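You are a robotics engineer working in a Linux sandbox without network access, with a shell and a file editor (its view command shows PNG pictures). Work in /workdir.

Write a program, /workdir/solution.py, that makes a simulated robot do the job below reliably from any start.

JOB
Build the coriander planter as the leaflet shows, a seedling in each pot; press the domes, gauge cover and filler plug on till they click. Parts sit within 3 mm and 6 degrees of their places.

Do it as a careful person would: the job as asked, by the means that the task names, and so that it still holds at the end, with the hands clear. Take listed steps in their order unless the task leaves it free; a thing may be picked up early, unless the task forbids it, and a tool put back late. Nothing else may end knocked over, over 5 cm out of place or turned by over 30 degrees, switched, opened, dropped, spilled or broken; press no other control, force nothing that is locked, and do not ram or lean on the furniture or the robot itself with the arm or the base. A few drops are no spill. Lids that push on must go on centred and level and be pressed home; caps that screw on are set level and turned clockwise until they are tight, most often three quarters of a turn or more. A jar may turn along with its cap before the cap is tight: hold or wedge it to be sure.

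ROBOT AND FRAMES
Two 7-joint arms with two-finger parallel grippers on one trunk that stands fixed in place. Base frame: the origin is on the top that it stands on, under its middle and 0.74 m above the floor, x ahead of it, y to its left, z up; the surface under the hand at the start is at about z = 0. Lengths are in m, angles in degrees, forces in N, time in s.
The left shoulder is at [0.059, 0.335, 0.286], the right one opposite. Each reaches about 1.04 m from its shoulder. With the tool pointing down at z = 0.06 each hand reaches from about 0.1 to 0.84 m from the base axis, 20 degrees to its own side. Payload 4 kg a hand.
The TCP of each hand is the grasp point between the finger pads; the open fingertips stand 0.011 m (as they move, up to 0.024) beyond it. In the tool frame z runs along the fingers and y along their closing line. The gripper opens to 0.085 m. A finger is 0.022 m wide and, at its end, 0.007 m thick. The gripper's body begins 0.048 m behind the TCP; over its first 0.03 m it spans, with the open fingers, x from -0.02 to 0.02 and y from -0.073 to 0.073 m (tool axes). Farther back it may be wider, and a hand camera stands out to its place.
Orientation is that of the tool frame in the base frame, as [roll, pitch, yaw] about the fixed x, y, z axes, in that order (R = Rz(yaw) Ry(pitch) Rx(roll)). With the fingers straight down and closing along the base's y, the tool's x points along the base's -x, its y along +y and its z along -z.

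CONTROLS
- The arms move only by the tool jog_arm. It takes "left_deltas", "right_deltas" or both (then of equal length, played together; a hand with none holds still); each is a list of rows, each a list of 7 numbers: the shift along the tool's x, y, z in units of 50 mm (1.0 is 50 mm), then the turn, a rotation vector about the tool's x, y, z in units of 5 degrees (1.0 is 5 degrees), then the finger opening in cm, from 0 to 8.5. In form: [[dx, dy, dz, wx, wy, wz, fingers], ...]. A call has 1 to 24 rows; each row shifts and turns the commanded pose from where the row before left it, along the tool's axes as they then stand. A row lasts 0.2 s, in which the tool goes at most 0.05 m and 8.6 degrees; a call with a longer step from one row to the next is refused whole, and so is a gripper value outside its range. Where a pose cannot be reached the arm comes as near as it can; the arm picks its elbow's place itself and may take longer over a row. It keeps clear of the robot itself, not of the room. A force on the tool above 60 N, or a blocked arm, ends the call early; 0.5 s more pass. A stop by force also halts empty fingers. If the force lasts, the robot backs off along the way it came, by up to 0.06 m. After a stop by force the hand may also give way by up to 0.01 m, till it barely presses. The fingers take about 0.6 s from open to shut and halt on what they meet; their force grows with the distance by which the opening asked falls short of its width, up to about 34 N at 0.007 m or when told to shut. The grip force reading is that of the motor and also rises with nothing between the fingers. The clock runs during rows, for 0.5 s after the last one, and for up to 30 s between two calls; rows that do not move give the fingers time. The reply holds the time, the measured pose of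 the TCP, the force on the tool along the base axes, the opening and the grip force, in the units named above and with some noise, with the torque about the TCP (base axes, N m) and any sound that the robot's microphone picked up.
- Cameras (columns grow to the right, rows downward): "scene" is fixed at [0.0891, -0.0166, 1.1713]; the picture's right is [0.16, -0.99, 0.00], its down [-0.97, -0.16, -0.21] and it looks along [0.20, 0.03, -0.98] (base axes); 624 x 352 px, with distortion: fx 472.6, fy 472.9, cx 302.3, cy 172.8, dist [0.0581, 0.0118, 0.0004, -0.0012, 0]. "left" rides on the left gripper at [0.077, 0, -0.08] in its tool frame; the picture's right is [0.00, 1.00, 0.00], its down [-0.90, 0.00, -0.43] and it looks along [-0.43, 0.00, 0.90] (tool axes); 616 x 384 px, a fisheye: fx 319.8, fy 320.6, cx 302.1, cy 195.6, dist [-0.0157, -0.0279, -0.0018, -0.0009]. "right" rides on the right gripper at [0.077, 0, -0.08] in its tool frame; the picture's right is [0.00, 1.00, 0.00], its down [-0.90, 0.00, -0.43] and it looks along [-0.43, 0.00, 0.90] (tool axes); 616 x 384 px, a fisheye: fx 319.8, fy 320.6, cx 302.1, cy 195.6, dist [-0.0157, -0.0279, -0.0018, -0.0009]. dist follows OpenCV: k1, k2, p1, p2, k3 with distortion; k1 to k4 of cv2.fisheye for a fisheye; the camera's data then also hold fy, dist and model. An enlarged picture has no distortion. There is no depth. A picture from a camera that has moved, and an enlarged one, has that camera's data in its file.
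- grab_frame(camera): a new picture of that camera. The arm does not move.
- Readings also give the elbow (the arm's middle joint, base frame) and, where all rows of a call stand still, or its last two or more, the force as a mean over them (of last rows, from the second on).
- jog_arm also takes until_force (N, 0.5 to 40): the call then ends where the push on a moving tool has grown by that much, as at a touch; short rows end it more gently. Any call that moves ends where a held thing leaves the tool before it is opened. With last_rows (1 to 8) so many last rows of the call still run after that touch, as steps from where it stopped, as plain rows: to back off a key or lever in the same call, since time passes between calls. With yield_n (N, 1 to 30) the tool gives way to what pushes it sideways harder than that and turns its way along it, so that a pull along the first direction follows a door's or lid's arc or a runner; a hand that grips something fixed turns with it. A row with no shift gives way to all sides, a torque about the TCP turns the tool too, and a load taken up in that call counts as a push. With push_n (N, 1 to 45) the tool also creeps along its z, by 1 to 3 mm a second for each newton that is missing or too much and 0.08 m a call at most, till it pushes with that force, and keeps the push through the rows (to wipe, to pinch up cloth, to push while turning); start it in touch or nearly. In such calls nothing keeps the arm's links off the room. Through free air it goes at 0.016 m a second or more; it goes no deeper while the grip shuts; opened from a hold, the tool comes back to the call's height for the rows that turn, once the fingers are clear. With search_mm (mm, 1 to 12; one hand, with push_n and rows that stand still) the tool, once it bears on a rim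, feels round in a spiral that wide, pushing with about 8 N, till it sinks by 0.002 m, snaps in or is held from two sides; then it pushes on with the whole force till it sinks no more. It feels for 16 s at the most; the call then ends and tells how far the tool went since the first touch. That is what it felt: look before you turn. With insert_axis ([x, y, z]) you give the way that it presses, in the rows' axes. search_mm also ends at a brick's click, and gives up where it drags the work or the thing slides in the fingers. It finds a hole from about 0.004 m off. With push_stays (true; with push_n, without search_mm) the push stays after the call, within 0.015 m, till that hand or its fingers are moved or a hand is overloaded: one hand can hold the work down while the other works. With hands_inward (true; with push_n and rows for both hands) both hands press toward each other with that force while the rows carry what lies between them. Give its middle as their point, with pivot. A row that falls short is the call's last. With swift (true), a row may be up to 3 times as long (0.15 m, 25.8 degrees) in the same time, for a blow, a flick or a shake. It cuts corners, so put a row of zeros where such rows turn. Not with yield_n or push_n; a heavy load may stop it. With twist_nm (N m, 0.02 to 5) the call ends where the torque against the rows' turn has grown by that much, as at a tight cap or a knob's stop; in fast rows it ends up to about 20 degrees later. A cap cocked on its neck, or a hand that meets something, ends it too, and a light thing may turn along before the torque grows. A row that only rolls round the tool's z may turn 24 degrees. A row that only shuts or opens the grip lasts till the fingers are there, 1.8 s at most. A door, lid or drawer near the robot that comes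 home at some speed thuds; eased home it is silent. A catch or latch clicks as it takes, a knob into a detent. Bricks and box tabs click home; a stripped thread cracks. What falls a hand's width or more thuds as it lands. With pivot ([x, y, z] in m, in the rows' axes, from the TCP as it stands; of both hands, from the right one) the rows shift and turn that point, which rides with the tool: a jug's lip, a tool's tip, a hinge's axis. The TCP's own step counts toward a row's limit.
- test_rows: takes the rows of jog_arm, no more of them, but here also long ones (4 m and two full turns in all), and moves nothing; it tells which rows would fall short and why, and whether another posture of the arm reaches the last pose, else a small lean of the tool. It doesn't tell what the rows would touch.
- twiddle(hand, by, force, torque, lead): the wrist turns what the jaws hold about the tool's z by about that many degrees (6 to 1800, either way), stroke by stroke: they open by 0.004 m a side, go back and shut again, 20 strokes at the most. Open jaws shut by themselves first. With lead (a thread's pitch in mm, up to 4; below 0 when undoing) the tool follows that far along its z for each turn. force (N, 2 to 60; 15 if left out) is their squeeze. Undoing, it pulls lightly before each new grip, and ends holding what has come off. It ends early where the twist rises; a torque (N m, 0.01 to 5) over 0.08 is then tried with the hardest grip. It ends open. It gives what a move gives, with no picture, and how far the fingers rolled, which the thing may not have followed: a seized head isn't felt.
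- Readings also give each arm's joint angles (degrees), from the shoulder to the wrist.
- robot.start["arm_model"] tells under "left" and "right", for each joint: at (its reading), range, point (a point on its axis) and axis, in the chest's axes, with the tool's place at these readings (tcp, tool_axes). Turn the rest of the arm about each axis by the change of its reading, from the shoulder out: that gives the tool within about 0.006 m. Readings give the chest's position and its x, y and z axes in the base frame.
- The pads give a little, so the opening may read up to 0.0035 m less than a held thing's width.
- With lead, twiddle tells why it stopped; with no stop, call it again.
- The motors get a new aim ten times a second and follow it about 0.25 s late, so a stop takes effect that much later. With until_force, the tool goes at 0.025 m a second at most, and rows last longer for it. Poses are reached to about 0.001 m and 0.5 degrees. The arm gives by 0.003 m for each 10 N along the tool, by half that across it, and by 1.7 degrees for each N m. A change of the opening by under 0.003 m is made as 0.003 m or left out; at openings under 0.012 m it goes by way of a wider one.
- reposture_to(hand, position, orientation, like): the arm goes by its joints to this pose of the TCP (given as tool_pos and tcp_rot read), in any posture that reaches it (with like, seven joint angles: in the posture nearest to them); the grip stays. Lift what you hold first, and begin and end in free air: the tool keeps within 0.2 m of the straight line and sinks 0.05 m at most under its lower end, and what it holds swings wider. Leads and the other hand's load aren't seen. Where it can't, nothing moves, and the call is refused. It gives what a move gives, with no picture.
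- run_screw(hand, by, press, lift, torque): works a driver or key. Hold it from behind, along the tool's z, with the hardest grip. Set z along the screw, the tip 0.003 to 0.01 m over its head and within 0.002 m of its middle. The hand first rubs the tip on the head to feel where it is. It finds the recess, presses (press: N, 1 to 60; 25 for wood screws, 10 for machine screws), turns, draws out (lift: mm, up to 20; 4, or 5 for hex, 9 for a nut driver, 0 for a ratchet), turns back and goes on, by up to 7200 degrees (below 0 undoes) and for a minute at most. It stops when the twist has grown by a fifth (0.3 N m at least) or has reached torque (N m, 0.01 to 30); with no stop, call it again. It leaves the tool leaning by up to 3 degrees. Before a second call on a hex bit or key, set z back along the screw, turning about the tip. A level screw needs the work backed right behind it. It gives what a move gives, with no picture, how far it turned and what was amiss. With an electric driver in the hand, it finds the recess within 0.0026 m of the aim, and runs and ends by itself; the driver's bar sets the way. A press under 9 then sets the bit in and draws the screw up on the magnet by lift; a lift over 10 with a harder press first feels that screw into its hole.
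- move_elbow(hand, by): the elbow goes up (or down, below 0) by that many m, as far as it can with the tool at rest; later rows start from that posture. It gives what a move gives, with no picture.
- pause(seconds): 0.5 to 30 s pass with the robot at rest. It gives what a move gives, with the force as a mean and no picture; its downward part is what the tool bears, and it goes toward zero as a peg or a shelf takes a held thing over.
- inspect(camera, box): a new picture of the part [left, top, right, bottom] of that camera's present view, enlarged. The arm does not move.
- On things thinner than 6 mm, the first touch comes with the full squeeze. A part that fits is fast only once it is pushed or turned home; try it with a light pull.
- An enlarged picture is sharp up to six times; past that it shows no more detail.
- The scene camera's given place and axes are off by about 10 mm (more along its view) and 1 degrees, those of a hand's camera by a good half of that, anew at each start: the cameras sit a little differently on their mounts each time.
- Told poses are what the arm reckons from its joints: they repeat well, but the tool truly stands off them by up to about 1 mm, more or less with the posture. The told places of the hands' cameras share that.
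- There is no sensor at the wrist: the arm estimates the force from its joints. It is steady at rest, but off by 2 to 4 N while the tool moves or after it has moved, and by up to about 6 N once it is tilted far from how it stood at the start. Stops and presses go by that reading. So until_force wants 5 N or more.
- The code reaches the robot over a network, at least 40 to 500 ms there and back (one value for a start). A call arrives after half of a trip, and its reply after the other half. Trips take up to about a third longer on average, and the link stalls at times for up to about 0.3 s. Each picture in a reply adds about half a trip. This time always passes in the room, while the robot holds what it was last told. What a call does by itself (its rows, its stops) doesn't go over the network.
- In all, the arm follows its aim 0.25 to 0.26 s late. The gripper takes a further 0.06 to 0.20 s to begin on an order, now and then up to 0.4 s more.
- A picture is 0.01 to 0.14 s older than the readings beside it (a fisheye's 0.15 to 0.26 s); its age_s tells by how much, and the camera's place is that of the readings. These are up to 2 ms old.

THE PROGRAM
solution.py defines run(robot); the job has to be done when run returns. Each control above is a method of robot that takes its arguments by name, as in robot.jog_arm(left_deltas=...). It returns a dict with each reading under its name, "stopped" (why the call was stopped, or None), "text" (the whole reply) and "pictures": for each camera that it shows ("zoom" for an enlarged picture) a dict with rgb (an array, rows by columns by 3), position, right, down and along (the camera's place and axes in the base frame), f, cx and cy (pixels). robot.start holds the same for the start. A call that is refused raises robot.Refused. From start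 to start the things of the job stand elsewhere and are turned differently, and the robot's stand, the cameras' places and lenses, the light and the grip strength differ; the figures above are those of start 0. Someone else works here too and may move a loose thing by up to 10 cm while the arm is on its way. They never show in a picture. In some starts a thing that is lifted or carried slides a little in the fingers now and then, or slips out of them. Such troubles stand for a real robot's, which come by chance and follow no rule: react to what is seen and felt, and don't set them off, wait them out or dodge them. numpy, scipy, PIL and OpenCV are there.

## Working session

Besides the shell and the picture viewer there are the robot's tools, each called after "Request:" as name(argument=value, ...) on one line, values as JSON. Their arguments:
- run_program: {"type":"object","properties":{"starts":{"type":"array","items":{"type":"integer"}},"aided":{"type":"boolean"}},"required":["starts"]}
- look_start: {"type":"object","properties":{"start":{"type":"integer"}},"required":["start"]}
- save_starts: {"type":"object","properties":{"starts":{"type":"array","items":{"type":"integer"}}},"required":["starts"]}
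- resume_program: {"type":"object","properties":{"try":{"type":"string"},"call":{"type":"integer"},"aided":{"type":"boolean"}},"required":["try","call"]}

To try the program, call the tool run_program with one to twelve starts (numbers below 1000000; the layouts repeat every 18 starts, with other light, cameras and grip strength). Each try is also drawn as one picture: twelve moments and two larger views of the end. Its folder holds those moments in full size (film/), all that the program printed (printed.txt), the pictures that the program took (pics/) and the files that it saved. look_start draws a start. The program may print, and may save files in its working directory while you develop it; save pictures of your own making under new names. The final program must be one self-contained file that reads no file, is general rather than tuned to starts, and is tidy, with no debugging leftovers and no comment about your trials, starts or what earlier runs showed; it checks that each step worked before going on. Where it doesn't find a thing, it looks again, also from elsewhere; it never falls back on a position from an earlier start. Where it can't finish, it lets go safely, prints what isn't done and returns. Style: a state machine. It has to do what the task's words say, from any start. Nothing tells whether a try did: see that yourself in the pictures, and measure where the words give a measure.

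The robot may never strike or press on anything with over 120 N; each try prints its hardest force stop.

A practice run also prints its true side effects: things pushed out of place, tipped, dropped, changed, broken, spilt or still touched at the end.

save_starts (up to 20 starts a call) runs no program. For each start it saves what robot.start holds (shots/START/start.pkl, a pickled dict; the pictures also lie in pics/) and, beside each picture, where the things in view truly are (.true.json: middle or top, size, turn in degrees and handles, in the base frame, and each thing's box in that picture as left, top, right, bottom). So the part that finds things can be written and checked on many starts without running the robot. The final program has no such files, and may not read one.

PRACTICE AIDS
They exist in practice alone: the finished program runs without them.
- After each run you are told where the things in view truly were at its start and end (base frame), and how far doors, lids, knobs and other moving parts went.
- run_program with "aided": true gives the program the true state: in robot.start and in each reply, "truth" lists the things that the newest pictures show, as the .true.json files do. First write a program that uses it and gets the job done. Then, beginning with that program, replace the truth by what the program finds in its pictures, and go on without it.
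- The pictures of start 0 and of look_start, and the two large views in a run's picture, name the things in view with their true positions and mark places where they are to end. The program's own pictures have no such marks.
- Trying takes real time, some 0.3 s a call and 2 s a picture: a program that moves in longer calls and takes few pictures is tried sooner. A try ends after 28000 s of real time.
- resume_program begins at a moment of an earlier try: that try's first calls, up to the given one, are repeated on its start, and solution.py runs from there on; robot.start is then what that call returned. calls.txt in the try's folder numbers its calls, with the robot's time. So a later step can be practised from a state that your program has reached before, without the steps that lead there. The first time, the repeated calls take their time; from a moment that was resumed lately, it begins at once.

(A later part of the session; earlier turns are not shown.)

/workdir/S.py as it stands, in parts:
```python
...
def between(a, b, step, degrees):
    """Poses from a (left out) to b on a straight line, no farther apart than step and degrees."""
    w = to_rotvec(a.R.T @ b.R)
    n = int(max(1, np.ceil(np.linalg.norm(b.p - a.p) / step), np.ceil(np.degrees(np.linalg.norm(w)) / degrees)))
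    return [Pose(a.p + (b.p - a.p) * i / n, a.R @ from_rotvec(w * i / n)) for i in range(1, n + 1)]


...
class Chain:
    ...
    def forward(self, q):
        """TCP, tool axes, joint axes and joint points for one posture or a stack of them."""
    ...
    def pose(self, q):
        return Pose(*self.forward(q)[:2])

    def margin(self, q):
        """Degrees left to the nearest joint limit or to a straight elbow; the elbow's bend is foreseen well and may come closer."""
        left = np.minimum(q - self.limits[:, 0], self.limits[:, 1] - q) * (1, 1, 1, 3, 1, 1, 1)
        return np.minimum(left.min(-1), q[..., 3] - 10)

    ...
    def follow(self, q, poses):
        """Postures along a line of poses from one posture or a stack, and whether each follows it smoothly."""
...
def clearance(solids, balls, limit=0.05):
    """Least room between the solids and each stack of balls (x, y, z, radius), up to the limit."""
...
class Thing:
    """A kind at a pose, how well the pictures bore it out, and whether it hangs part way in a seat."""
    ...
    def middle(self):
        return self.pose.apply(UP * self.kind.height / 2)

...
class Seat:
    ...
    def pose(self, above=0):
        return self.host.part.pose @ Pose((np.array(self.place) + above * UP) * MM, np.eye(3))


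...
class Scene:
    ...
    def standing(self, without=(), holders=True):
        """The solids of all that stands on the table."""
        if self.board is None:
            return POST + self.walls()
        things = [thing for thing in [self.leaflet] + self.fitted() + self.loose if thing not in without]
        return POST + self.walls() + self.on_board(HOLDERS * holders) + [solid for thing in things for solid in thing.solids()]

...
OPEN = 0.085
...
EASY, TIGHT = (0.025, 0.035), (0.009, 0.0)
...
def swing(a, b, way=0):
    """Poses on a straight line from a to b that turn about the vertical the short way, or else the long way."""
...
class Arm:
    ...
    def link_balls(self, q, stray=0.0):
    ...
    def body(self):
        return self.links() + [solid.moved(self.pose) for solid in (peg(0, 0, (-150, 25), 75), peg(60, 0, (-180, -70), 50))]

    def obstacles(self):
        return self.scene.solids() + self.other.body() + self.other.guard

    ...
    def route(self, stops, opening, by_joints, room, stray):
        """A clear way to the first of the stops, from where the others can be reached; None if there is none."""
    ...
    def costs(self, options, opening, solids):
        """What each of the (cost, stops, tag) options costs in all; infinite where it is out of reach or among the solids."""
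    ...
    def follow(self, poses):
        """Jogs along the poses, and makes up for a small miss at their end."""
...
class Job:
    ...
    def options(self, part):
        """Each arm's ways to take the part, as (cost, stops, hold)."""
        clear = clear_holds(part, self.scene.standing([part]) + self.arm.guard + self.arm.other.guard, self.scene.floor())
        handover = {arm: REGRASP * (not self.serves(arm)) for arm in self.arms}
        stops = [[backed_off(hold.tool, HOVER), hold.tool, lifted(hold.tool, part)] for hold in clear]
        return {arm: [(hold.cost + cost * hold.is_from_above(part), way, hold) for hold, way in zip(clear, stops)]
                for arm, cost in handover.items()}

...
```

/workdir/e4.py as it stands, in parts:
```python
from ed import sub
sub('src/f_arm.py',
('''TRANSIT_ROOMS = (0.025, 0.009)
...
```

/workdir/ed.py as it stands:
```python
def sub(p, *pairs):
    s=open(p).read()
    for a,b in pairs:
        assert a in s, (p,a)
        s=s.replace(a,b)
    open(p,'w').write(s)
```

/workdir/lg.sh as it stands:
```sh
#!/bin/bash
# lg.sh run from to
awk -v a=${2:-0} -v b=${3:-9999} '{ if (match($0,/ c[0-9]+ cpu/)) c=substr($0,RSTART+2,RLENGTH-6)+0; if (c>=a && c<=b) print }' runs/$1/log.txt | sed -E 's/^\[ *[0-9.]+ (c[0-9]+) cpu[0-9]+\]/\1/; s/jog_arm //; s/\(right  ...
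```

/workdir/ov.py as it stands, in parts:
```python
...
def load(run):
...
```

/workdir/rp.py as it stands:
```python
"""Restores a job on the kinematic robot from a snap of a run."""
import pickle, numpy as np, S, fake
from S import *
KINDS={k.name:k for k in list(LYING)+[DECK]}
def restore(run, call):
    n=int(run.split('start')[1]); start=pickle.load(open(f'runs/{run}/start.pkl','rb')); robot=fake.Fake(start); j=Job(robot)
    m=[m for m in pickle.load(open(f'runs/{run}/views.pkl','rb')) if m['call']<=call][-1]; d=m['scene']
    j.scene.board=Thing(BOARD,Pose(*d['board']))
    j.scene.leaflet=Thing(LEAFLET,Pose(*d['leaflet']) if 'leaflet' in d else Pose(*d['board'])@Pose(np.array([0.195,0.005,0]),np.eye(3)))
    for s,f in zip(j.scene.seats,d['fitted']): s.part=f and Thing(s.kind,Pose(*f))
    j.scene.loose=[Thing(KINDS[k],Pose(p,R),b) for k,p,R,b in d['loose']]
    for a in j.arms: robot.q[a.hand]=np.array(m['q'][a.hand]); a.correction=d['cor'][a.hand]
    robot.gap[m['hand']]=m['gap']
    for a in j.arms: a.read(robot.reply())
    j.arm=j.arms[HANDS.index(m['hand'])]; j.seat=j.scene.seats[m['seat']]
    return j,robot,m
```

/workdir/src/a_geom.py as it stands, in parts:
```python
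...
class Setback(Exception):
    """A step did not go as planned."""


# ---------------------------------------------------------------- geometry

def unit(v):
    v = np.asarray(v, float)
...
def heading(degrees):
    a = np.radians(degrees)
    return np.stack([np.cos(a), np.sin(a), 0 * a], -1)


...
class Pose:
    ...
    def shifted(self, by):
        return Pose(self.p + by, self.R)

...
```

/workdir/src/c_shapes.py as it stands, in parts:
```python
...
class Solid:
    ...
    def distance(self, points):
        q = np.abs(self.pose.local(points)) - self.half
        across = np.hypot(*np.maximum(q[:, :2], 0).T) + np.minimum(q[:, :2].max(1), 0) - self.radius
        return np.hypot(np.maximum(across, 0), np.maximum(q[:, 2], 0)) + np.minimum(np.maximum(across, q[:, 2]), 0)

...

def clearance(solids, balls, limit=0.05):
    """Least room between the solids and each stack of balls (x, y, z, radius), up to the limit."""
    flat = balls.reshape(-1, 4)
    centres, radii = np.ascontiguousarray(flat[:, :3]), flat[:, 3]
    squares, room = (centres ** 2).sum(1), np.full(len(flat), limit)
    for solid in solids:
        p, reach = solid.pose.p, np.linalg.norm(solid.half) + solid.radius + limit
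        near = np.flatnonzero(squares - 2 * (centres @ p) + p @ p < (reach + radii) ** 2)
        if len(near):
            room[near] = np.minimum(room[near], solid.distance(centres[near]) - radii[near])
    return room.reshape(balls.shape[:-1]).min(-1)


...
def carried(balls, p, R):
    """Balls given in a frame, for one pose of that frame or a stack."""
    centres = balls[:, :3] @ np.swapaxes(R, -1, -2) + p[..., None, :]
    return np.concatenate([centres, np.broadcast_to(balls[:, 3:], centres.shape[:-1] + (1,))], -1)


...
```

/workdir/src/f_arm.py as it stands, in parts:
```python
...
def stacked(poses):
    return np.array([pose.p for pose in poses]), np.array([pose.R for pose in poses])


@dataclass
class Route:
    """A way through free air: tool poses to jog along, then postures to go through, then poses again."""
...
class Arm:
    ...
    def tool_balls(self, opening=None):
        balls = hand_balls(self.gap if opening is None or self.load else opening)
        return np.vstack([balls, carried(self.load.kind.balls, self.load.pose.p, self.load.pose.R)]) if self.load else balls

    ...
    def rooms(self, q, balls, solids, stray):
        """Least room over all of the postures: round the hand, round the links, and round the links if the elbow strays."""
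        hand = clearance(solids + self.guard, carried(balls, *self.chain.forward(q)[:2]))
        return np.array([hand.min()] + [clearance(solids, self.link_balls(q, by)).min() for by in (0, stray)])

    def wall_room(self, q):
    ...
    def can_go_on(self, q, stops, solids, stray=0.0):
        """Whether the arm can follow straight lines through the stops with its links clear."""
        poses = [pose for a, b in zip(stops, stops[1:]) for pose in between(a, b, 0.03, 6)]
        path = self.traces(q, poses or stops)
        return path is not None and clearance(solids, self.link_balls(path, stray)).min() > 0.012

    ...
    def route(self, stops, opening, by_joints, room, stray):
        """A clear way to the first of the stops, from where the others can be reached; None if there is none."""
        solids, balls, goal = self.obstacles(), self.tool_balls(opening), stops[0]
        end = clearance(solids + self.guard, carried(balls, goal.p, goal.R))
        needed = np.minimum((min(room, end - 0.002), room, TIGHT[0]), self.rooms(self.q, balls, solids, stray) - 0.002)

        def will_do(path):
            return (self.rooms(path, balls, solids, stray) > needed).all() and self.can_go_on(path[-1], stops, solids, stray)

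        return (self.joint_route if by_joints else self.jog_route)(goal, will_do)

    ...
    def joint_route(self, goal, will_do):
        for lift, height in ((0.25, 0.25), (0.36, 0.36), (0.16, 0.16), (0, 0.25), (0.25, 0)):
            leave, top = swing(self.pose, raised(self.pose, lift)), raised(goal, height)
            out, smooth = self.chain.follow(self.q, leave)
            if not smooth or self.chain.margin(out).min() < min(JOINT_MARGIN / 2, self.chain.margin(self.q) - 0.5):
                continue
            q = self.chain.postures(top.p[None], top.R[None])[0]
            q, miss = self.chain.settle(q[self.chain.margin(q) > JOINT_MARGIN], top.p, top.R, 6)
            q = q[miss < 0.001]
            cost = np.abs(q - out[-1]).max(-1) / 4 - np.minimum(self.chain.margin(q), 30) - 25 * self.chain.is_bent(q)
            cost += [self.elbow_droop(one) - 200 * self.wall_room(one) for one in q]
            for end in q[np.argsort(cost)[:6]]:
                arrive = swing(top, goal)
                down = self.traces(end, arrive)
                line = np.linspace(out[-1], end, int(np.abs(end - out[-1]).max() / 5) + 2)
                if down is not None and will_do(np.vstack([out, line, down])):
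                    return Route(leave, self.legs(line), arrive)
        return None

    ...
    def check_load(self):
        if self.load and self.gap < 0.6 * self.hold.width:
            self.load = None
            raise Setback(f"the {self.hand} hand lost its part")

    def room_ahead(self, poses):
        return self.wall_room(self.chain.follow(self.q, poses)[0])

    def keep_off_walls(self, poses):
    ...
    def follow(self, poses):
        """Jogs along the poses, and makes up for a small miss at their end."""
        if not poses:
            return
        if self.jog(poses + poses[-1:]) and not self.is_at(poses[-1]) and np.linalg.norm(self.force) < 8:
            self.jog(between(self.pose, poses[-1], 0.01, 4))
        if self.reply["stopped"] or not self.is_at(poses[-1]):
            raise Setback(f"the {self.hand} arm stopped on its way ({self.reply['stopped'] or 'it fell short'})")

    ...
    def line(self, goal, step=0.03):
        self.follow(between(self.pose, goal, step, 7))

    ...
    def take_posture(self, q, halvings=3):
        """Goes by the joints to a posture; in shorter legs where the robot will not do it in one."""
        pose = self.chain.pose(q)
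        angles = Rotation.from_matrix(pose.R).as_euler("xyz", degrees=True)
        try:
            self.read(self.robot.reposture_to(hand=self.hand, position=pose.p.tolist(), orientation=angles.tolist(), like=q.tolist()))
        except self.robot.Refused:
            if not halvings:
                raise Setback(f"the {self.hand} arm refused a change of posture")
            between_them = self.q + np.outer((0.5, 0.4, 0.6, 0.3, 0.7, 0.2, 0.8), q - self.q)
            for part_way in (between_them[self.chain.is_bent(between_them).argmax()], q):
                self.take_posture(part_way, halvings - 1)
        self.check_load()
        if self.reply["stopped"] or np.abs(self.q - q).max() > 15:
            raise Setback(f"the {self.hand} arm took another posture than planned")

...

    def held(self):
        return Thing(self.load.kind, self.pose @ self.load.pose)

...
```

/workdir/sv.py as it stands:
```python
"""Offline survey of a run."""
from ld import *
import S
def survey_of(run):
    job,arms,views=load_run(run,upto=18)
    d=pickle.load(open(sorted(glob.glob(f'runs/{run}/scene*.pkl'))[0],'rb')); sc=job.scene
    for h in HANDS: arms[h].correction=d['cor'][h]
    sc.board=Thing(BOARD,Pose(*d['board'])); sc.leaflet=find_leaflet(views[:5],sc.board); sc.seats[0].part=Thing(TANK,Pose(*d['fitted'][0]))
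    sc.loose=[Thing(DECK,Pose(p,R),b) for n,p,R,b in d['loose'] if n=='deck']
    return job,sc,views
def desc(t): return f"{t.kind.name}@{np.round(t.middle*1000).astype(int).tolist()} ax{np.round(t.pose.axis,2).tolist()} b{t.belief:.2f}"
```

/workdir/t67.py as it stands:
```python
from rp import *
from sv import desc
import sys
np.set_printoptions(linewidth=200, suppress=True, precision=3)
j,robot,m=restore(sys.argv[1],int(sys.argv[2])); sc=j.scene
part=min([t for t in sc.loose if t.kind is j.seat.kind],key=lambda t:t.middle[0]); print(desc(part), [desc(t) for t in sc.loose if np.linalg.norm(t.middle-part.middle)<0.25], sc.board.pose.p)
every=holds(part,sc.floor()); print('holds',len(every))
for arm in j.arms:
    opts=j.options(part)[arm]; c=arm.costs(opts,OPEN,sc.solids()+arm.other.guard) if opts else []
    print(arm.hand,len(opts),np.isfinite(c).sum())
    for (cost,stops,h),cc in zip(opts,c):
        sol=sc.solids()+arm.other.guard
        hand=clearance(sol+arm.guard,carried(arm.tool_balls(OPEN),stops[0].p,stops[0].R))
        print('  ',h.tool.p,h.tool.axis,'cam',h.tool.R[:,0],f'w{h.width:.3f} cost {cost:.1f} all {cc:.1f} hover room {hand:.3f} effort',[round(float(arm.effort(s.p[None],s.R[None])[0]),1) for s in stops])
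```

View /workdir/tmp/m.jpg

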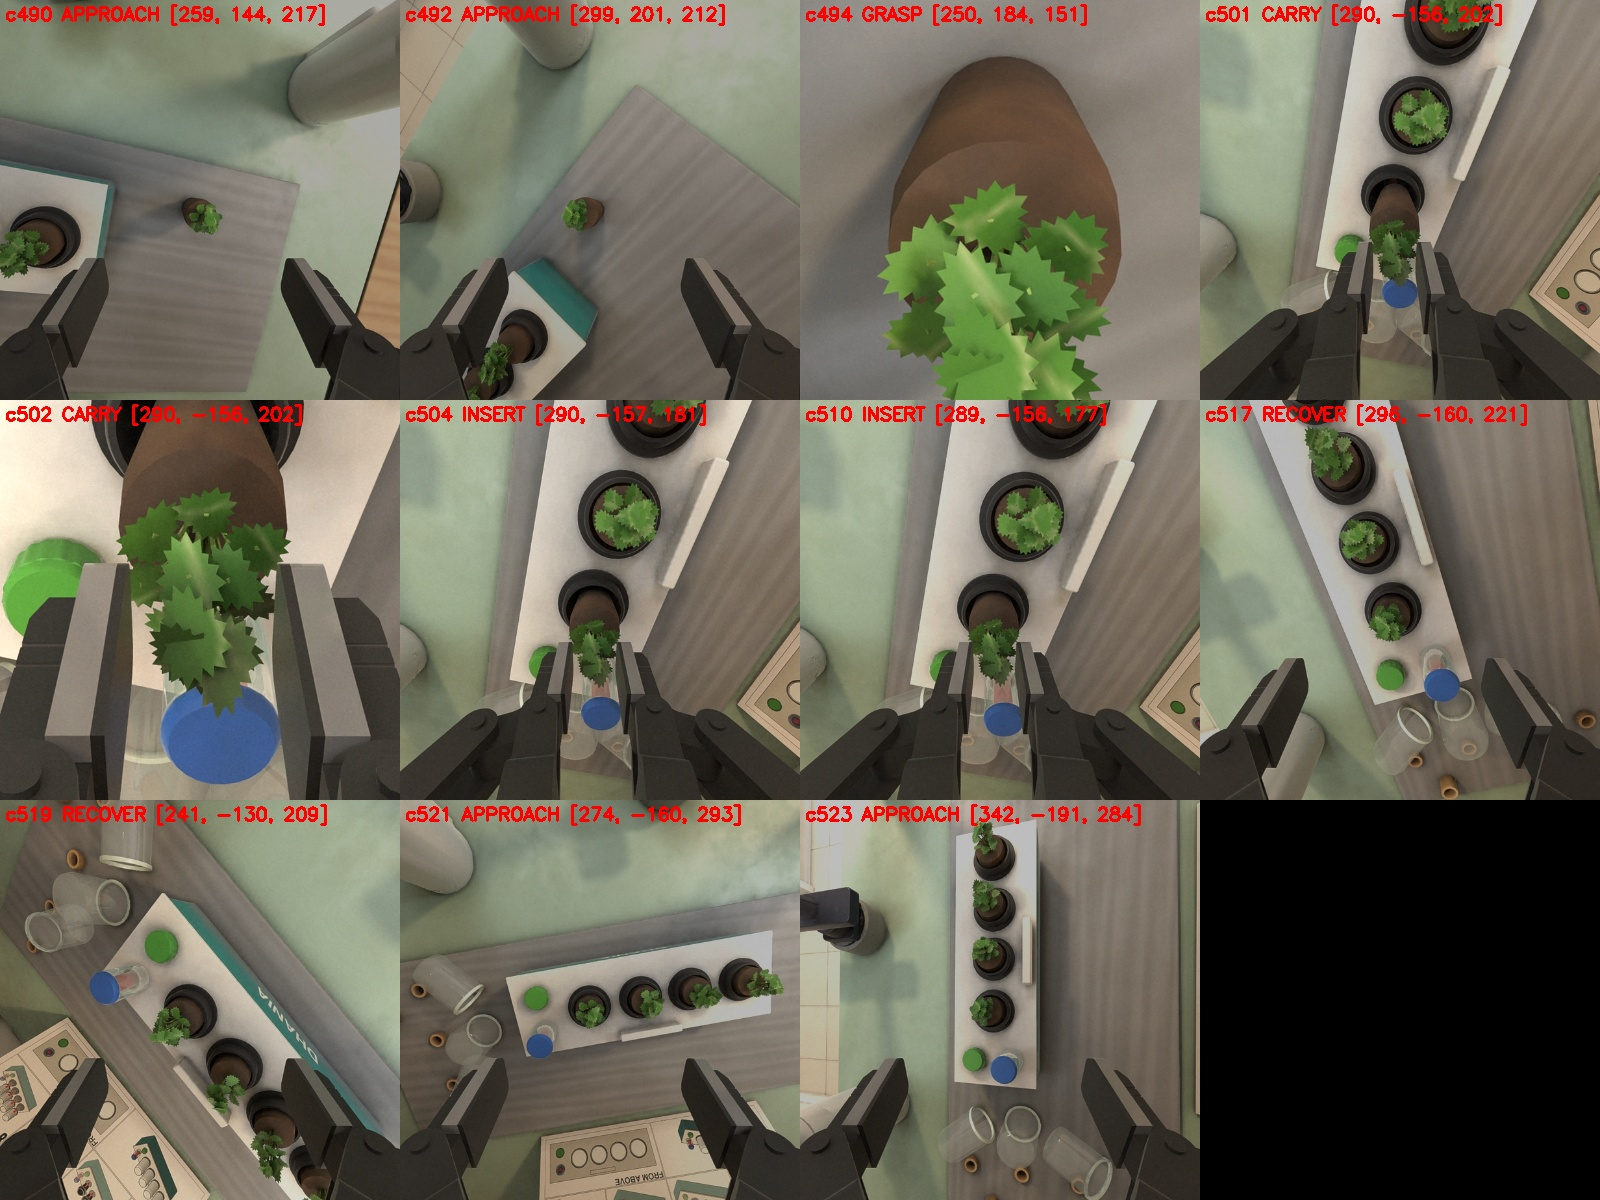

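```bash
cd /workdir && export OMP_NUM_THREADS=1 && timeout 200 python3 t67.py 026_start125 665 | awk 'NR<=3 || /cost 0\./ || /^left|^right/' | cut -c1-200 | head -40; W=200 ./lg.sh 026_start125 85 125 | grep -v "until_force\|shut\|CHOOSE" | cut -c1-210
```

```text
seedling@[150, 227, 28] ax[0.0, 0.0, 1.0] b1.00 ['seedling@[225, 374, 40] ax[0.0, 0.0, 1.0] b0.85', 'seedling@[150, 227, 28] ax[0.0, 0.0, 1.0] b1.00'] [ 0.36   0.014 -0.   ]
holds 264
left 104 42
   [0.15  0.227 0.068] [ 0.  0. -1.] cam [-0.259 -0.966  0.   ] w0.035 cost 0.3 all inf hover room 0.006 effort [inf, inf, inf]
   [0.15  0.227 0.068] [ 0.  0. -1.] cam [-0. -1.  0.] w0.035 cost 0.0 all inf hover room 0.018 effort [inf, inf, inf]
   [0.15  0.227 0.068] [ 0.  0. -1.] cam [ 0.259 -0.966  0.   ] w0.035 cost 0.2 all inf hover room 0.011 effort [inf, inf, inf]
   [0.15  0.227 0.068] [ 0.  0. -1.] cam [ 0.5   -0.866  0.   ] w0.035 cost 0.5 all inf hover room 0.007 effort [inf, inf, inf]
   [0.15  0.227 0.068] [ 0.  0. -1.] cam [ 0.707 -0.707  0.   ] w0.035 cost 0.7 all inf hover room 0.006 effort [inf, inf, inf]
   [0.15  0.227 0.068] [ 0.  0. -1.] cam [ 0.866 -0.5    0.   ] w0.035 cost 0.3 all inf hover room 0.009 effort [inf, inf, inf]
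   [0.15  0.227 0.068] [ 0.  0. -1.] cam [ 0.966 -0.259  0.   ] w0.035 cost 0.1 all inf hover room 0.014 effort [inf, inf, inf]
   [0.15  0.227 0.068] [ 0.  0. -1.] cam [ 1. -0.  0.] w0.035 cost 0.1 all inf hover room 0.013 effort [inf, inf, inf]
right 104 63
   [0.15  0.227 0.068] [ 0.  0. -1.] cam [-0.259 -0.966  0.   ] w0.035 cost 0.3 all 1.6 hover room 0.006 effort [1.2, 1.3, 1.2]
   [0.15  0.227 0.068] [ 0.  0. -1.] cam [-0. -1.  0.] w0.035 cost 0.0 all 1.2 hover room 0.018 effort [1.0, 1.1, 1.0]
   [0.15  0.227 0.068] [ 0.  0. -1.] cam [ 0.259 -0.966  0.   ] w0.035 cost 0.2 all 1.1 hover room 0.011 effort [0.9, 0.8, 0.9]
   [0.15  0.227 0.068] [ 0.  0. -1.] cam [ 0.5   -0.866  0.   ] w0.035 cost 0.5 all 1.3 hover room 0.007 effort [0.8, 0.7, 0.8]
   [0.15  0.227 0.068] [ 0.  0. -1.] cam [ 0.707 -0.707  0.   ] w0.035 cost 0.7 all 1.4 hover room 0.006 effort [0.7, 0.7, 0.7]
   [0.15  0.227 0.068] [ 0.  0. -1.] cam [ 0.866 -0.5    0.   ] w0.035 cost 0.3 all 0.9 hover room 0.009 effort [0.6, 0.6, 0.6]
   [0.15  0.227 0.068] [ 0.  0. -1.] cam [ 0.966 -0.259  0.   ] w0.035 cost 0.1 all 0.6 hover room 0.014 effort [0.5, 0.5, 0.5]
   [0.15  0.227 0.068] [ 0.  0. -1.] cam [ 1. -0.  0.] w0.035 cost 0.1 all 0.5 hover room 0.013 effort [0.4, 0.4, 0.4]
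c85 seat [290.1, 74.3, 18.0] yaw -89.97 b0.75
c85 in hand foot [-1.2, 0.5, 45.8] ax [ 0.031 -0.002 -1. ] b0.68 17 17 3 3 3
c87 let go [289.9, 74.6, 17.7] rel seat [-0.2, -0.2, -0.3] 
c88 {} [289.6, 74.9, 63.5] F [0.5, -0.4, 2.7] gap 0.0224 
c89 {} [287.4, 75.3, 133.7] F [-0.7, 0.3, 1.5] gap 0.0224 
c89 VERIFY right 
c90 check wick [-0.2, 0.9, -0.7] tilt 0.5 b0.52/0.8 ok
c90 APPROACH right wick@[174, -309, 17] ax[0.0, -0.0, 1.0] b0.88
c94 REACH right wick@[174, -310, 18] ax[0.0, -0.0, 1.0] b0.96
c95 GRASP right 
c96 aim wick@[174, -311, 17] ax[0.0, -0.0, 1.0] b0.96 all 0.92 close 0.86/1.0 
c97 {} [202.4, -280.9, 85.2] F [-12.8, 0.4, 21.2] gap 0.0236 
c97 SETBACK grasp the right arm stopped on its way (it fell short)
c97 RECOVER right 
c99 APPROACH right wick@[174, -311, 17] ax[0.0, -0.0, 1.0] b0.96
c103 REACH right wick@[174, -310, 18] ax[0.0, -0.0, 1.0] b0.95
c105 GRASP right 
c106 aim wick@[175, -311, 17] ax[0.0, -0.0, 1.0] b0.95 all 0.93 close 0.89/1.1 
c107 {} [159.9, -262.3, 77.8] F [4.2, -3.7, 24.3] gap 0.0304 
c107 SETBACK grasp the right arm stopped on its way (it fell short)
c107 RECOVER right 
c109 APPROACH right wick@[175, -311, 17] ax[0.0, -0.0, 1.0] b0.95
c114 REACH right wick@[161, -328, 6] ax[0.5, 0.86, 0.01] b0.67
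c116 GRASP right 
c117 aim wick@[161, -328, 5] ax[0.49, 0.87, 0.02] b0.67 all 0.59 close 0.73/1.2 REPLAN
c117 REACH right wick@[161, -328, 5] ax[0.49, 0.87, 0.02] b0.67
c117 SETBACK reach the right arm finds no way to the wick
c117 RECOVER right 
c119 APPROACH right wick@[332, -435, 6] ax[-0.15, 0.99, 0.04] b0.74
c123 REACH right wick@[332, -436, 5] ax[-0.15, 0.99, 0.01] b0.81
c125 elbow off [-8.4, -23.5, -2.7] room 68.9 [-38.7, 21.7, -19.5, 130.2, 13.2, 30.5, -72.2]
c125 GRASP right 
```

```bash
cd /workdir && export OMP_NUM_THREADS=1 && cat > t74.py <<'E'
from rp import *
import sys
np.set_printoptions(linewidth=200, suppress=True, precision=3)
j,robot,m=restore('026_start125',665); sc=j.scene; arm=j.arm
part=min([t for t in sc.loose if t.kind is j.seat.kind],key=lambda t:t.middle[0])
opts=j.options(part)[arm]; c=arm.costs(opts,OPEN,arm.obstacles())
print(arm.hand, arm.q, arm.other.q, arm.other.pose.p)
for i in np.argsort(c)[:10]:
    cost,stops,h=opts[i]
    res=[bool(arm.route(stops,OPEN,bj,*r)) for bj in (0,1) for r in (EASY,TIGHT)]
    path,good=arm.chain.follow(arm.q,swing(arm.pose,stops[0])+between(stops[0],stops[1],0.03,6))
    print(f'{c[i]:.1f}',h.tool.axis,h.tool.R[:,0],res,good,f'margin {arm.chain.margin(path).min():.0f} links {clearance(arm.obstacles(),arm.link_balls(path)).min():.3f}', [round(float(clearance([s],arm.link_balls(path)).min()),3) for s in arm.other.body()+arm.other.guard])
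E
timeout 200 python3 t74.py
```

```text
right [ 62.4  26.5 -19.   97.6  10.6  38.  -38. ] [ 55.5 -11.4  56.9  57.6  27.6  69.7  15.8] [0.51  0.543 0.74 ]
0.5 [ 0.  0. -1.] [ 1. -0.  0.] [False, False, False, False] True margin 55 links 0.011 [0.05, 0.016, 0.026, 0.05, 0.05, 0.05, 0.05, 0.037, 0.011]
0.6 [ 0.  0. -1.] [ 0.966 -0.259  0.   ] [False, False, False, False] True margin 55 links 0.011 [0.05, 0.016, 0.026, 0.05, 0.05, 0.05, 0.05, 0.037, 0.011]
0.9 [ 0.  0. -1.] [ 0.866 -0.5    0.   ] [False, False, False, False] True margin 55 links 0.011 [0.05, 0.016, 0.026, 0.05, 0.05, 0.05, 0.05, 0.037, 0.011]
1.1 [ 0.  0. -1.] [ 0.259 -0.966  0.   ] [False, False, False, False] True margin 28 links 0.009 [0.05, 0.016, 0.026, 0.05, 0.05, 0.05, 0.05, 0.037, 0.009]
1.2 [ 0.  0. -1.] [-0. -1.  0.] [False, False, False, False] True margin 15 links 0.008 [0.05, 0.015, 0.026, 0.05, 0.05, 0.05, 0.05, 0.037, 0.008]
1.3 [ 0.  0. -1.] [ 0.5   -0.866  0.   ] [False, False, False, False] True margin 41 links 0.010 [0.05, 0.016, 0.026, 0.05, 0.05, 0.05, 0.05, 0.037, 0.01]
1.4 [ 0.  0. -1.] [ 0.707 -0.707  0.   ] [False, False, False, False] True margin 54 links 0.011 [0.05, 0.016, 0.026, 0.05, 0.05, 0.05, 0.05, 0.037, 0.011]
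1.6 [ 0.  0. -1.] [-0.259 -0.966  0.   ] [False, False, False, False] True margin 2 links 0.008 [0.05, 0.014, 0.026, 0.05, 0.05, 0.05, 0.05, 0.037, 0.008]
4.3 [ 0.171  0.296 -0.94 ] [0.47  0.814 0.342] [False, True, True, True] True margin 82 links 0.050 [0.05, 0.05, 0.05, 0.05, 0.05, 0.05, 0.05, 0.05, 0.05]
4.3 [ 0.     0.342 -0.94 ] [0.    0.94  0.342] [True, True, True, True] True margin 80 links 0.050 [0.05, 0.05, 0.05, 0.05, 0.05, 0.05, 0.05, 0.05, 0.05]
```

```bash
cd /workdir && F='elbow off\|CHOOSE\|GRASP\|reposture_to\|RECOVER'; echo 111; W=190 ./lg.sh 026_start111 258 276 | grep -v "$F"; W=190 ./lg.sh 026_start111 366 384 | grep -v "$F"; echo 109;  W=190 ./lg.sh 026_start109 380 398 | grep -v "$F"; echo 120; W=190 ./lg.sh 026_start120 146 170 | grep -v "$F"; echo 108; W=190 ./lg.sh 026_start108 120 150 | grep -v "$F";  W=190 ./lg.sh 026_start108 292 310 | grep -v "$F"
```

```text
111
c258 {'until_force': 6} [265.9, -120.9, 119.7] F [-0.8, -0.3, 2.6] gap 0.0288 stopped in row 7 : touch
c259 {'push_n': 12, 'search_mm': 4} [267.6, -122.6, 116.1] F [-11.9, 7.6, 10.8] gap 0.0288 the left tool went since the first touch: [0.0016, -0.0018, -0.0033]
c260 {} [268.2, -123.2, 116.1] F [-10.5, 5.0, 6.0] gap 0.0288 
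c261 {} [269.1, -123.3, 116.2] F [-9.3, 3.6, 3.6] gap 0.0288 
c261 PRESS left 
c262 {'push_n': 28} [271.1, -125.4, 111.2] F [-8.6, 6.9, 26.3] gap 0.0285 
c263 {} [271.1, -125.1, 111.2] F [-6.7, 2.3, 13.4] gap 0.0285 
c264 {} [271.2, -125.1, 111.2] F [-6.7, 1.6, 8.2] gap 0.0285 
c265 {} [271.2, -125.1, 111.2] F [-6.2, 0.6, 4.7] gap 0.0285 
c266 {'push_n': 40} [271.4, -125.4, 110.9] F [-10.4, 11.3, 40.2] gap 0.0285 
c267 {} [271.4, -125.3, 111.0] F [-7.7, 4.9, 20.5] gap 0.0285 
c268 {} [271.5, -125.3, 111.0] F [-6.2, 1.7, 9.5] gap 0.0285 
c269 {} [271.5, -125.3, 111.0] F [-5.5, 0.5, 5.8] gap 0.0285 
c269 AGAIN does not click -0.1
c270 {} [273.9, -124.9, 128.8] F [-0.5, -2.8, -1.0] gap 0.0285 
c270 INSERT left 
c271 seat [266.9, -120.9, 76.0] yaw -89.66 b0.15
c271 in hand foot [-4.8, -0.3, 29.4] ax [ 0.191 0.001 -0.982] b0.80 13 14 14 12 10
c271 SETBACK insert the filler plug sits askew in the fingers
c272 RESET left 
c274 in hand foot [-5.5, -0.3, 29.4] ax [ 0.191 0.001 -0.982] b0.93 
c275 {'until_force': 7} [449.2, -116.3, 49.6] F [-1.2, 0.8, 1.3] gap 0.0285 
c276 {'until_force': 5} [449.8, -115.3, 42.1] F [-1.2, 0.6, 1.9] gap 0.0285 stopped in row 12 : touch
c276 let go [450.2, -115.3, 12.2] rel seat [-4.5, 183.4, -63.8] 
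c366 check gauge cover [0.6, 0.1, 0.5] tilt 0.7 b0.65/1.0 ok
c366 APPROACH left pot@[485, 275, 37] ax[0.0, -0.0, 1.0] b0.79
c370 REACH left pot@[484, 275, 38] ax[0.0, -0.0, 1.0] b0.90
c372 aim pot@[484, 275, 38] ax[0.0, -0.0, 1.0] b0.90 all 0.87 close 0.74/0.8 
c375 {'until_force': 9} [483.7, 274.7, 74.6] F [-0.7, -0.6, 0.9] gap 0.0632 
c376 shut 0.0 22.1
c376 SETBACK grasp the fingers missed the pot
c378 APPROACH left pot@[484, 275, 38] ax[0.0, -0.0, 1.0] b0.90
c382 APPROACH left pot@[451, 223, 37] ax[0.0, -0.0, 1.0] b0.86
109
c385 REACH left pot@[410, 265, 37] ax[-0.0, 0.0, 1.0] b0.89
c387 aim pot@[410, 265, 37] ax[-0.0, 0.0, 1.0] b0.89 all 0.84 close 0.73/0.8 
c390 {'until_force': 9} [410.8, 264.3, 77.5] F [0.9, -0.7, 1.0] gap 0.064 
c390 SETBACK grasp the hand met something on its way to the pot
c392 APPROACH left pot@[410, 265, 37] ax[-0.0, 0.0, 1.0] b0.89
c396 APPROACH left pot@[429, 214, 37] ax[-0.0, -0.0, 1.0] b0.54
120
c147 aim wick@[223, -377, 29] ax[0.0, 0.0, 1.0] b0.89 all 0.93 close 0.93/1.2 
c150 {'until_force': 9} [222.8, -368.7, 44.9] F [-1.0, 1.8, -0.8] gap 0.0216 
c151 shut 12.1 31.4
c152 held wick@[223, -377, 29] ax[0.0, 0.0, 1.0] b0.89 gap 12.1 w 12.0 open 22.0 cost 5.4 tilt 45 slant 45 foot [-17.0, 0.0, 30.5] ax [ 0.707 0. -0.707]
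c152 RESET left 
c154 in hand foot [-17.9, 0.2, 30.1] ax [ 0.708 0.002 -0.707] b0.67 19 13 17 21 21
c155 {'until_force': 7} [151.6, -243.8, 58.7] F [-1.7, 2.0, 1.0] gap 0.0121 stopped in row 8 : touch
c156 {'until_force': 5} [151.9, -244.2, 58.4] F [-1.5, 2.2, 1.8] gap 0.0121 stopped in row 6 : touch
c161 SETBACK reset the spot for the wick is not free
c162 RESET left 
c167 in hand foot [-17.7, 0.7, 30.1] ax [ 0.709 0.003 -0.706] b0.71 18 41 40 22 23
c168 {'until_force': 7} [563.7, 453.6, 42.3] F [0.5, 1.5, 0.8] gap 0.0121 
c169 {'until_force': 5} [564.2, 453.8, 32.5] F [-0.9, 1.0, 1.2] gap 0.0121 stopped in row 13 : touch
c169 let go [570.4, 447.5, -1.3] rel seat [-504.6, 282.5, -19.2] 
108
c120 in hand foot [-1.0, 0.3, 45.7] ax [ 0.023 -0.003 -1. ] b0.74 24 17 17 14 14
c121 {'until_force': 8} [292.3, -57.7, 86.3] F [-2.9, 1.0, 0.9] gap 0.0119 
c121 INSERT left 
c122 seat [291.7, -57.1, 18.1] yaw -90.04 b0.58
c122 in hand foot [-0.9, 0.8, 46.0] ax [ 0.035 -0.007 -0.999] b0.83 17 14 14 25 25
c123 {'until_force': 7} [292.4, -56.7, 78.7] F [-1.1, 0.5, 0.6] gap 0.0119 
c124 {'until_force': 6} [291.7, -56.9, 72.0] F [-1.9, 1.7, 2.3] gap 0.0119 stopped in row 8 : touch
c125 {'push_n': 12, 'search_mm': 4} [285.9, -55.6, 62.3] F [-0.9, -0.4, 9.3] gap 0.0119 the left tool went since the first touch: [-0.0053, 0.001, -0.0007]
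c126 {} [286.0, -55.8, 62.4] F [-0.3, -1.1, 5.4] gap 0.0119 
c127 {} [285.9, -55.7, 62.4] F [-0.1, -1.1, 3.8] gap 0.0119 
c127 let go [285.9, -56.5, 16.4] rel seat [-0.7, -5.8, -1.7] 
c128 {} [284.8, -54.2, 60.7] F [-0.8, 0.6, 0.3] gap 0.0228 
c129 {} [284.7, -51.7, 130.8] F [0.0, 0.5, 0.5] gap 0.0228 
c129 VERIFY left 
c130 check wick [-0.6, -4.3, -1.1] tilt 1.9 b0.45/1.0 BAD
c134 check wick [-0.6, -4.0, -1.8] tilt 1.5 b0.40/1.7 BAD
c134 SETBACK verify the wick is not home
c140 APPROACH left wick@[288, -56, 33] ax[-0.1, -0.01, 0.99] b0.63
c144 REACH left wick@[288, -56, 33] ax[-0.08, -0.04, 1.0] b0.62
c146 aim wick@[288, -55, 34] ax[-0.06, -0.03, 1.0] b0.62 all 0.64 close 0.71/0.7 
c149 {'until_force': 9} [285.7, -56.8, 61.5] F [-0.8, -0.5, 0.3] gap 0.0286 
c150 shut 11.9 33.0
c296 REACH right gauge cover@[455, -48, 38] ax[-0.0, 0.0, 1.0] b0.86
c298 aim gauge cover@[456, -48, 38] ax[-0.0, 0.0, 1.0] b0.86 all 0.85 close 0.77/1.0 
c301 {'until_force': 9} [455.7, -47.6, 60.0] F [-0.4, -1.1, 2.0] gap 0.0452 
c302 shut 0.0 24.9
c302 SETBACK grasp the fingers missed the gauge cover
c304 APPROACH right gauge cover@[456, -48, 38] ax[-0.0, 0.0, 1.0] b0.86
c309 APPROACH right gauge cover@[474, -109, 38] ax[-0.0, 0.0, 1.0] b0.84
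```

```bash
cd /workdir && cat ed.py && cat src/e_vision.py | sed -n 1,293p | grep -n "def \|class " && python3 - <<'E'
from ed import sub
sub('src/c_shapes.py',
('''def clearance(solids, balls, limit=0.05):
    """Least room between the solids and each stack of balls (x, y, z, radius), up to the limit."""
    flat = balls.reshape(-1, 4)
    centres, radii = np.ascontiguousarray(flat[:, :3]), flat[:, 3]
    squares, room = (centres ** 2).sum(1), np.full(len(flat), limit)
    for solid in solids:
        p, reach = solid.pose.p, np.linalg.norm(solid.half) + solid.radius + limit
        near = np.flatnonzero(squares - 2 * (centres @ p) + p @ p < (reach + radii) ** 2)
        if len(near):
            room[near] = np.minimum(room[near], solid.distance(centres[near]) - radii[near])
    return room.reshape(balls.shape[:-1]).min(-1)
''','''def gaps(solids, balls, limit):
    """For each solid, which of the balls (x, y, z, radius) may be within the limit of it, and how far those are."""
    flat = balls.reshape(-1, 4)
    centres, radii = np.ascontiguousarray(flat[:, :3]), flat[:, 3]
    squares = (centres ** 2).sum(1)
    for solid in solids:
        p, reach = solid.pose.p, np.linalg.norm(solid.half) + solid.radius + limit
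        close = np.flatnonzero(squares - 2 * (centres @ p) + p @ p < (reach + radii) ** 2)
        yield close, solid.distance(centres[close]) - radii[close] if len(close) else np.zeros(0)


def clearance(solids, balls, limit=0.05):
    """Least room between the solids and each stack of balls, up to the limit."""
    room = np.full(balls.size // 4, limit)
    for close, gap in gaps(solids, balls, limit):
        room[close] = np.minimum(room[close], gap)
    return room.reshape(balls.shape[:-1]).min(-1)


def room_by_solid(solids, balls, limit=0.075):
    """Least room between all of the balls and each of the solids, up to the limit."""
    return np.array([gap.min(initial=limit) for _, gap in gaps(solids, balls, limit)])
'''))
sub('src/f_arm.py',
('''        """Least room over all of the postures: round the hand, round the links, and round the links if the elbow strays."""
        hand = clearance(solids + self.guard, carried(balls, *self.chain.forward(q)[:2]))
        return np.array([hand.min()] + [clearance(solids, self.link_balls(q, by)).min() for by in (0, stray)])
''','''        """Least room to each solid over all of the postures: round the hand, round the links, and round the links if the elbow strays."""
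        hand = room_by_solid(solids + self.guard, carried(balls, *self.chain.forward(q)[:2]))
        return [hand] + [room_by_solid(solids, self.link_balls(q, by)) for by in (0, stray)]
'''),
('''        end = clearance(solids + self.guard, carried(balls, goal.p, goal.R))
        needed = np.minimum((min(room, end - 0.002), room, TIGHT[0]), self.rooms(self.q, balls, solids, stray) - 0.002)

        def will_do(path):
            return (self.rooms(path, balls, solids, stray) > needed).all() and self.can_go_on(path[-1], stops, solids, stray)
''','''        ends = self.rooms(self.q, balls, solids, stray)
        ends[0] = np.minimum(ends[0], room_by_solid(solids + self.guard, carried(balls, goal.p, goal.R)))
        needed = np.hstack([np.minimum(wanted, room_to_keep(there)) for wanted, there in zip((room, room, TIGHT[0]), ends)])

        def will_do(path):
            return (np.hstack(self.rooms(path, balls, solids, stray)) > needed).all() and self.can_go_on(path[-1], stops, solids, stray)
'''),
('''@dataclass
class Route:''','''def room_to_keep(rooms):
    """The room to ask of a way from each solid, given the room at its ends: only what is near there may be passed closely."""
    return np.clip(rooms / 3, rooms.min() - 0.002, rooms - 0.002)


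@dataclass
class Route:'''),
('int(np.abs(end - out[-1]).max() / 5) + 2)','int(np.abs(end - out[-1]).max() / 3) + 2)'),
('''            raise Setback(f"the {self.hand} hand lost its part")
''','''            raise Setback(f"the {self.hand} hand lost its part")
        if self.load and self.load.kind is SEEDLING and self.gap < self.hold.width - 0.007:  # it hangs by its leaves
            self.hold = replace(self.hold, width=self.gap + 0.002)
            self.load = Thing(SEEDLING, self.load.pose.shifted(-0.032 * self.load.pose.axis))
'''),
('''            raise Setback(f"the {self.hand} arm stopped on its way''','''            raise Bump(f"the {self.hand} arm stopped on its way'''),
('''            raise Setback(f"the {self.hand} arm took another posture''','''            raise Bump(f"the {self.hand} arm took another posture'''),
('''    def held(self):''','''    def lift(self, goal):
        """Lifts the part to the goal; or to beside it, if something hangs over the part."""
        solids, balls = self.scene.standing() + self.guard + self.other.guard, self.tool_balls()
        goals = [goal] + [goal.shifted(by * heading(towards)) for by in (0.015, 0.035) for towards in range(0, 360, 30)]
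        rooms = [clearance(solids, carried(balls, *stacked(between(self.pose, one, 0.012, 7))), 0.002).mean() for one in goals]
        self.line(goal if rooms[0] > 0 or self.load.perched else goals[np.argmax(rooms)], 0.012)

    def held(self):'''))
sub('src/a_geom.py',
('''    """A step did not go as planned."""
''','''    """A step did not go as planned."""


class Bump(Setback):
    """An arm did not get through where the way seemed free."""
'''))
E
sed -n 150,293p src/e_vision.py
```

```text
def sub(p, *pairs):
    s=open(p).read()
    for a,b in pairs:
        assert a in s, (p,a)
        s=s.replace(a,b)
    open(p,'w').write(s)
10:def camera_pose(picture):
15:def sample(image, uv):
19:class View:
22:    def __init__(self, picture, arm, blockers):
30:    def camera(self):
33:    def pixels(self, local):
36:    def project(self, points):
39:    def frames(self, points, border=0):
43:    def normals(self, points, tangents):
47:    def free_ground(self, solids, height=0.035, step=8):
56:    def cue(self, colour, blur):
59:    def stands_out(self, colour, free, layers, reach):
66:    def slopes(self, colour, blur, free):
73:def outline(kind, eye, count):
79:    def flat(points):
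110:class Edges:
124:def find_edges(view, thing, window, solids, count=120):
154:class Guess:
160:    def moved(self, step):
164:def refine(guesses, views, windows, solids=(), calibrating=None):
171:    def misses(x):
197:def support(thing, views, solids=(), contrast=0.0):
221:def search(kind, views, spots, step, groups, count):
264:def grid(low, high, step, ground):
270:def posed(kind, middle, R):
274:def upended(thing):
279:def stock_outline(kind, slope, remove, round_about):
284:def rough_outline(thing, eye):
    return Edges(view, points[keep], normals, uv + offset[:, None] * normals, offset, b, plain[:, np.abs(across) < 0.8].max(1), colour, pieces[keep], scale)


@dataclass
class Guess:
    """A thing's pose, with how far it may be off: three shifts (mm) and three turns (degrees) along a frame's axes."""
    thing: Thing
    frame: Pose
    spread: tuple

    def moved(self, step):
        return self.frame.nudged(step) @ self.frame.inverse() @ self.thing.pose


def refine(guesses, views, windows, solids=(), calibrating=None):
    """Moves the guesses onto the edges in the views, through ever narrower windows (mm); may also correct an arm's camera."""
    spread = np.array([guess.spread for guess in guesses] + [(8, 8, 8, 1, 1, 1)] * bool(calibrating)) * np.repeat([MM, np.pi / 180], 3)
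    free, x = np.flatnonzero(spread), np.zeros(spread.shape)
    if calibrating:
        x[-1] = calibrating.correction

    def misses(x):
        poses = [guess.moved(step) for guess, step in zip(guesses, x)]
        cameras = {view: view.told.nudged(x[-1]) for view in views} if calibrating else fixed
        return np.concatenate([((e.view.pixels(cameras[e.view].local(poses[i].apply(e.points))) - e.found) * e.normals).sum(1) for i, e in seen])

    fixed = {view: view.camera for view in views}
    for window in windows:
        seen = [(i, find_edges(view, Thing(guess.thing.kind, guess.moved(x[i])), window * MM, list(solids)))
                for i, guess in enumerate(guesses) for view in views]
        seen = [(i, e) for i, e in seen if e]
        if not seen:
            break
        width = np.concatenate([np.full(len(e.offset), max(window * MM * e.scale / 5, 0.6)) for _, e in seen])
        trust = np.concatenate([np.minimum(e.strength / 0.08, 1) ** 2 for _, e in seen]) / width ** 2 / 8
        miss = misses(x)
        J = np.stack([misses(x + 1e-5 * (np.arange(x.size) == k).reshape(x.shape)) - miss for k in free], 1) / 1e-5
        prior, change = 1 / spread.flat[free] ** 2, np.zeros(len(free))
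        for soft in (4, 2, 1, 1, 1):
            weight = trust / (1 + ((miss + J @ change) / (width * soft)) ** 2) ** 2
            change = -np.linalg.solve((J.T * weight) @ J + np.diag(prior), (J.T * weight) @ miss + prior * x.flat[free])
        x.flat[free] += change
        if calibrating:
            calibrating.correction = x[-1].copy()
    return [replace(guess.thing, pose=guess.moved(step)) for guess, step in zip(guesses, x)]


def support(thing, views, solids=(), contrast=0.0):
    """The share of the thing's outline that the views show, colour by colour, and how many views' worth of it lay open.

    The share is cut where the colour falls off by less than the given contrast across the outline.
    Of a faint thing both the clear wall and the bold ring have to show."""
    seen = [e for e in (find_edges(view, thing, 3 * MM, list(solids)) for view in views) if e]
    if not seen:
        return 0.0, 0.0
    hits = np.concatenate([(np.abs(e.offset) < max(0.7 * MM * e.scale, 1.2)) * np.clip(e.strength / 0.03 - 0.5, 0, 1)
                           * np.where(np.isnan(e.colour), 1, np.clip(0.25 + e.colour * 4, 0, 1)) for e in seen])
    pieces, steps, in_place = (np.concatenate(one) for one in zip(*[(e.pieces, e.colour, e.in_place) for e in seen]))
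    colours = np.array([piece.colour for piece in thing.kind.pieces])[pieces]
    groups = {colour: (colours == colour) & (pieces >= 0) for colour in set(colours[pieces >= 0])}
    if thing.kind.faint:
        bold = np.clip(in_place / 0.1 - 0.5, 0, 1) * (1 + hits) / 2
        wall, ring = hits[groups.get("milky", [])], bold[groups.get("white", [])]
        return np.sqrt(wall.sum() / (len(wall) + 2) * ring.sum() / (len(ring) + 2)), len(hits) / 100
    weights = [min(group.sum(), 25 * len(seen)) for group in groups.values()]
    share = sum(w * hits[group].mean() for w, group in zip(weights, groups.values())) / (sum(weights) + 2)
    if contrast and not np.isnan(steps).all():
        share *= np.clip(np.nanmedian(steps) / contrast, 0.55, 1)
    return share, len(hits) / 100


def search(kind, views, spots, step, groups, count):
    """For each group of bearings the likeliest poses of a kind over a grid of spots; views come with their masks of free ground."""
    bearings = sum(groups, [])
    colours = np.array([piece.colour for piece in kind.pieces] + [""])
    coloured = kind.round and not kind.faint
    likely = np.full(spots.shape[:2], not coloured)
    for view, free in views if coloured else []:
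        layers = [spots + UP * min(kind.height * 0.8, 0.09), spots + UP * 0.015]
        likely |= view.stands_out(colours[colours != ""][-1], free, layers, 0.026 if kind in (COVER, FLOAT) else 0.008)
    likely &= spots[..., 2] >= 0
    cells = np.argwhere(likely)
    tiles = cells // max(20, int(0.1 / step)) @ (1000, 1)
    total, seen = np.zeros((2, len(cells), len(bearings)), np.float32)
    for view, free in views:
        camera = view.camera
        slopes = {colour: view.slopes(colour, 0.55 * step * view.f / camera.p[2], free) for colour in set(colours) - {""}}
        shown = view.frames(spots[likely], -30)
        for tile in np.unique(tiles[shown]):
            chosen = np.flatnonzero(shown & (tiles == tile))
            places = spots[tuple(cells[chosen].T)]
            middle, local = places.mean(0), np.float32(camera.local(places))
            outlines = [rough_outline(posed(kind, middle + UP * height, R), camera.p) for R, height in bearings]
            points, tangents, pieces = map(np.concatenate, zip(*outlines))
            owners = np.repeat(np.eye(len(bearings), dtype=np.float32), [len(one[0]) for one in outlines], 0)
            for colour, image in slopes.items():
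                own = colours[pieces] == colour
                if own.any():
                    normals = np.float32(view.normals(points[own], tangents[own]))
                    values = sample(image, view.pixels(local[:, None] + np.float32((points[own] - middle) @ camera.R)))
                    total[chosen] += (values[..., 0] * normals[:, 0] + values[..., 1] * normals[:, 1]) @ owners[own]
                    seen[chosen] += values[..., 2] @ owners[own]
    found = []
    scores = np.split(total / (np.maximum(seen, 40) + 10), np.cumsum([len(group) for group in groups]), 1)
    for group, score in zip(groups, scores):
        best = np.zeros(likely.shape, np.float32)
        best[likely] = score.max(1)
        around = cv2.dilate(best, np.ones((max(7, round(0.033 / step)),) * 2))
        peaks = np.flatnonzero(((best >= around) & (best > min(0.2, 45 * step)))[likely])
        peaks = peaks[np.argsort(-best[likely][peaks])][:count]
        found += [posed(kind, spots[tuple(cells[i])] + UP * group[k][1], group[k][0]) for i, k in zip(peaks, score[peaks].argmax(1))]
    return found


def grid(low, high, step, ground):
    spots = np.stack(np.meshgrid(*[np.arange(a, b, step) for a, b in zip(low[:2], high[:2])], [0.0], indexing="ij"), -1)[:, :, 0]
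    spots[..., 2] = ground(spots)
    return spots


def posed(kind, middle, R):
    return Thing(kind, Pose(middle - R[:, 2] * kind.height / 2, R))


def upended(thing):
    return posed(thing.kind, thing.middle, thing.pose.R @ turn(EY, 180))


@lru_cache(maxsize=None)
def stock_outline(kind, slope, remove, round_about):
    eye = turn(UP, round_about) @ turn(EY, slope) @ UP * 1.3 ** remove + UP * kind.height / 2
    return outline(kind, eye, 120 if not kind.round else 48 + 16 * (len(kind.pieces) - 1))


def rough_outline(thing, eye):
    """The outline in the base frame, taken from a stock of outlines for similar views."""
    kind, pose = thing.kind, thing.pose
    x, y, z = pose.local(eye) - UP * kind.height / 2
    slope, about = np.degrees(np.arctan2(np.hypot(x, y), z)), np.degrees(np.arctan2(y, x))
    remove = round(np.log(np.sqrt(x * x + y * y + z * z)) / np.log(1.3))
    if kind.round:
        pose, about = Pose(pose.p, pose.R @ turn(UP, about)), 0
    points, tangents, pieces = stock_outline(kind, round(slope / 6) * 6, remove, round(about / 30) * 30)
    return pose.apply(points), tangents @ pose.R.T, pieces
```

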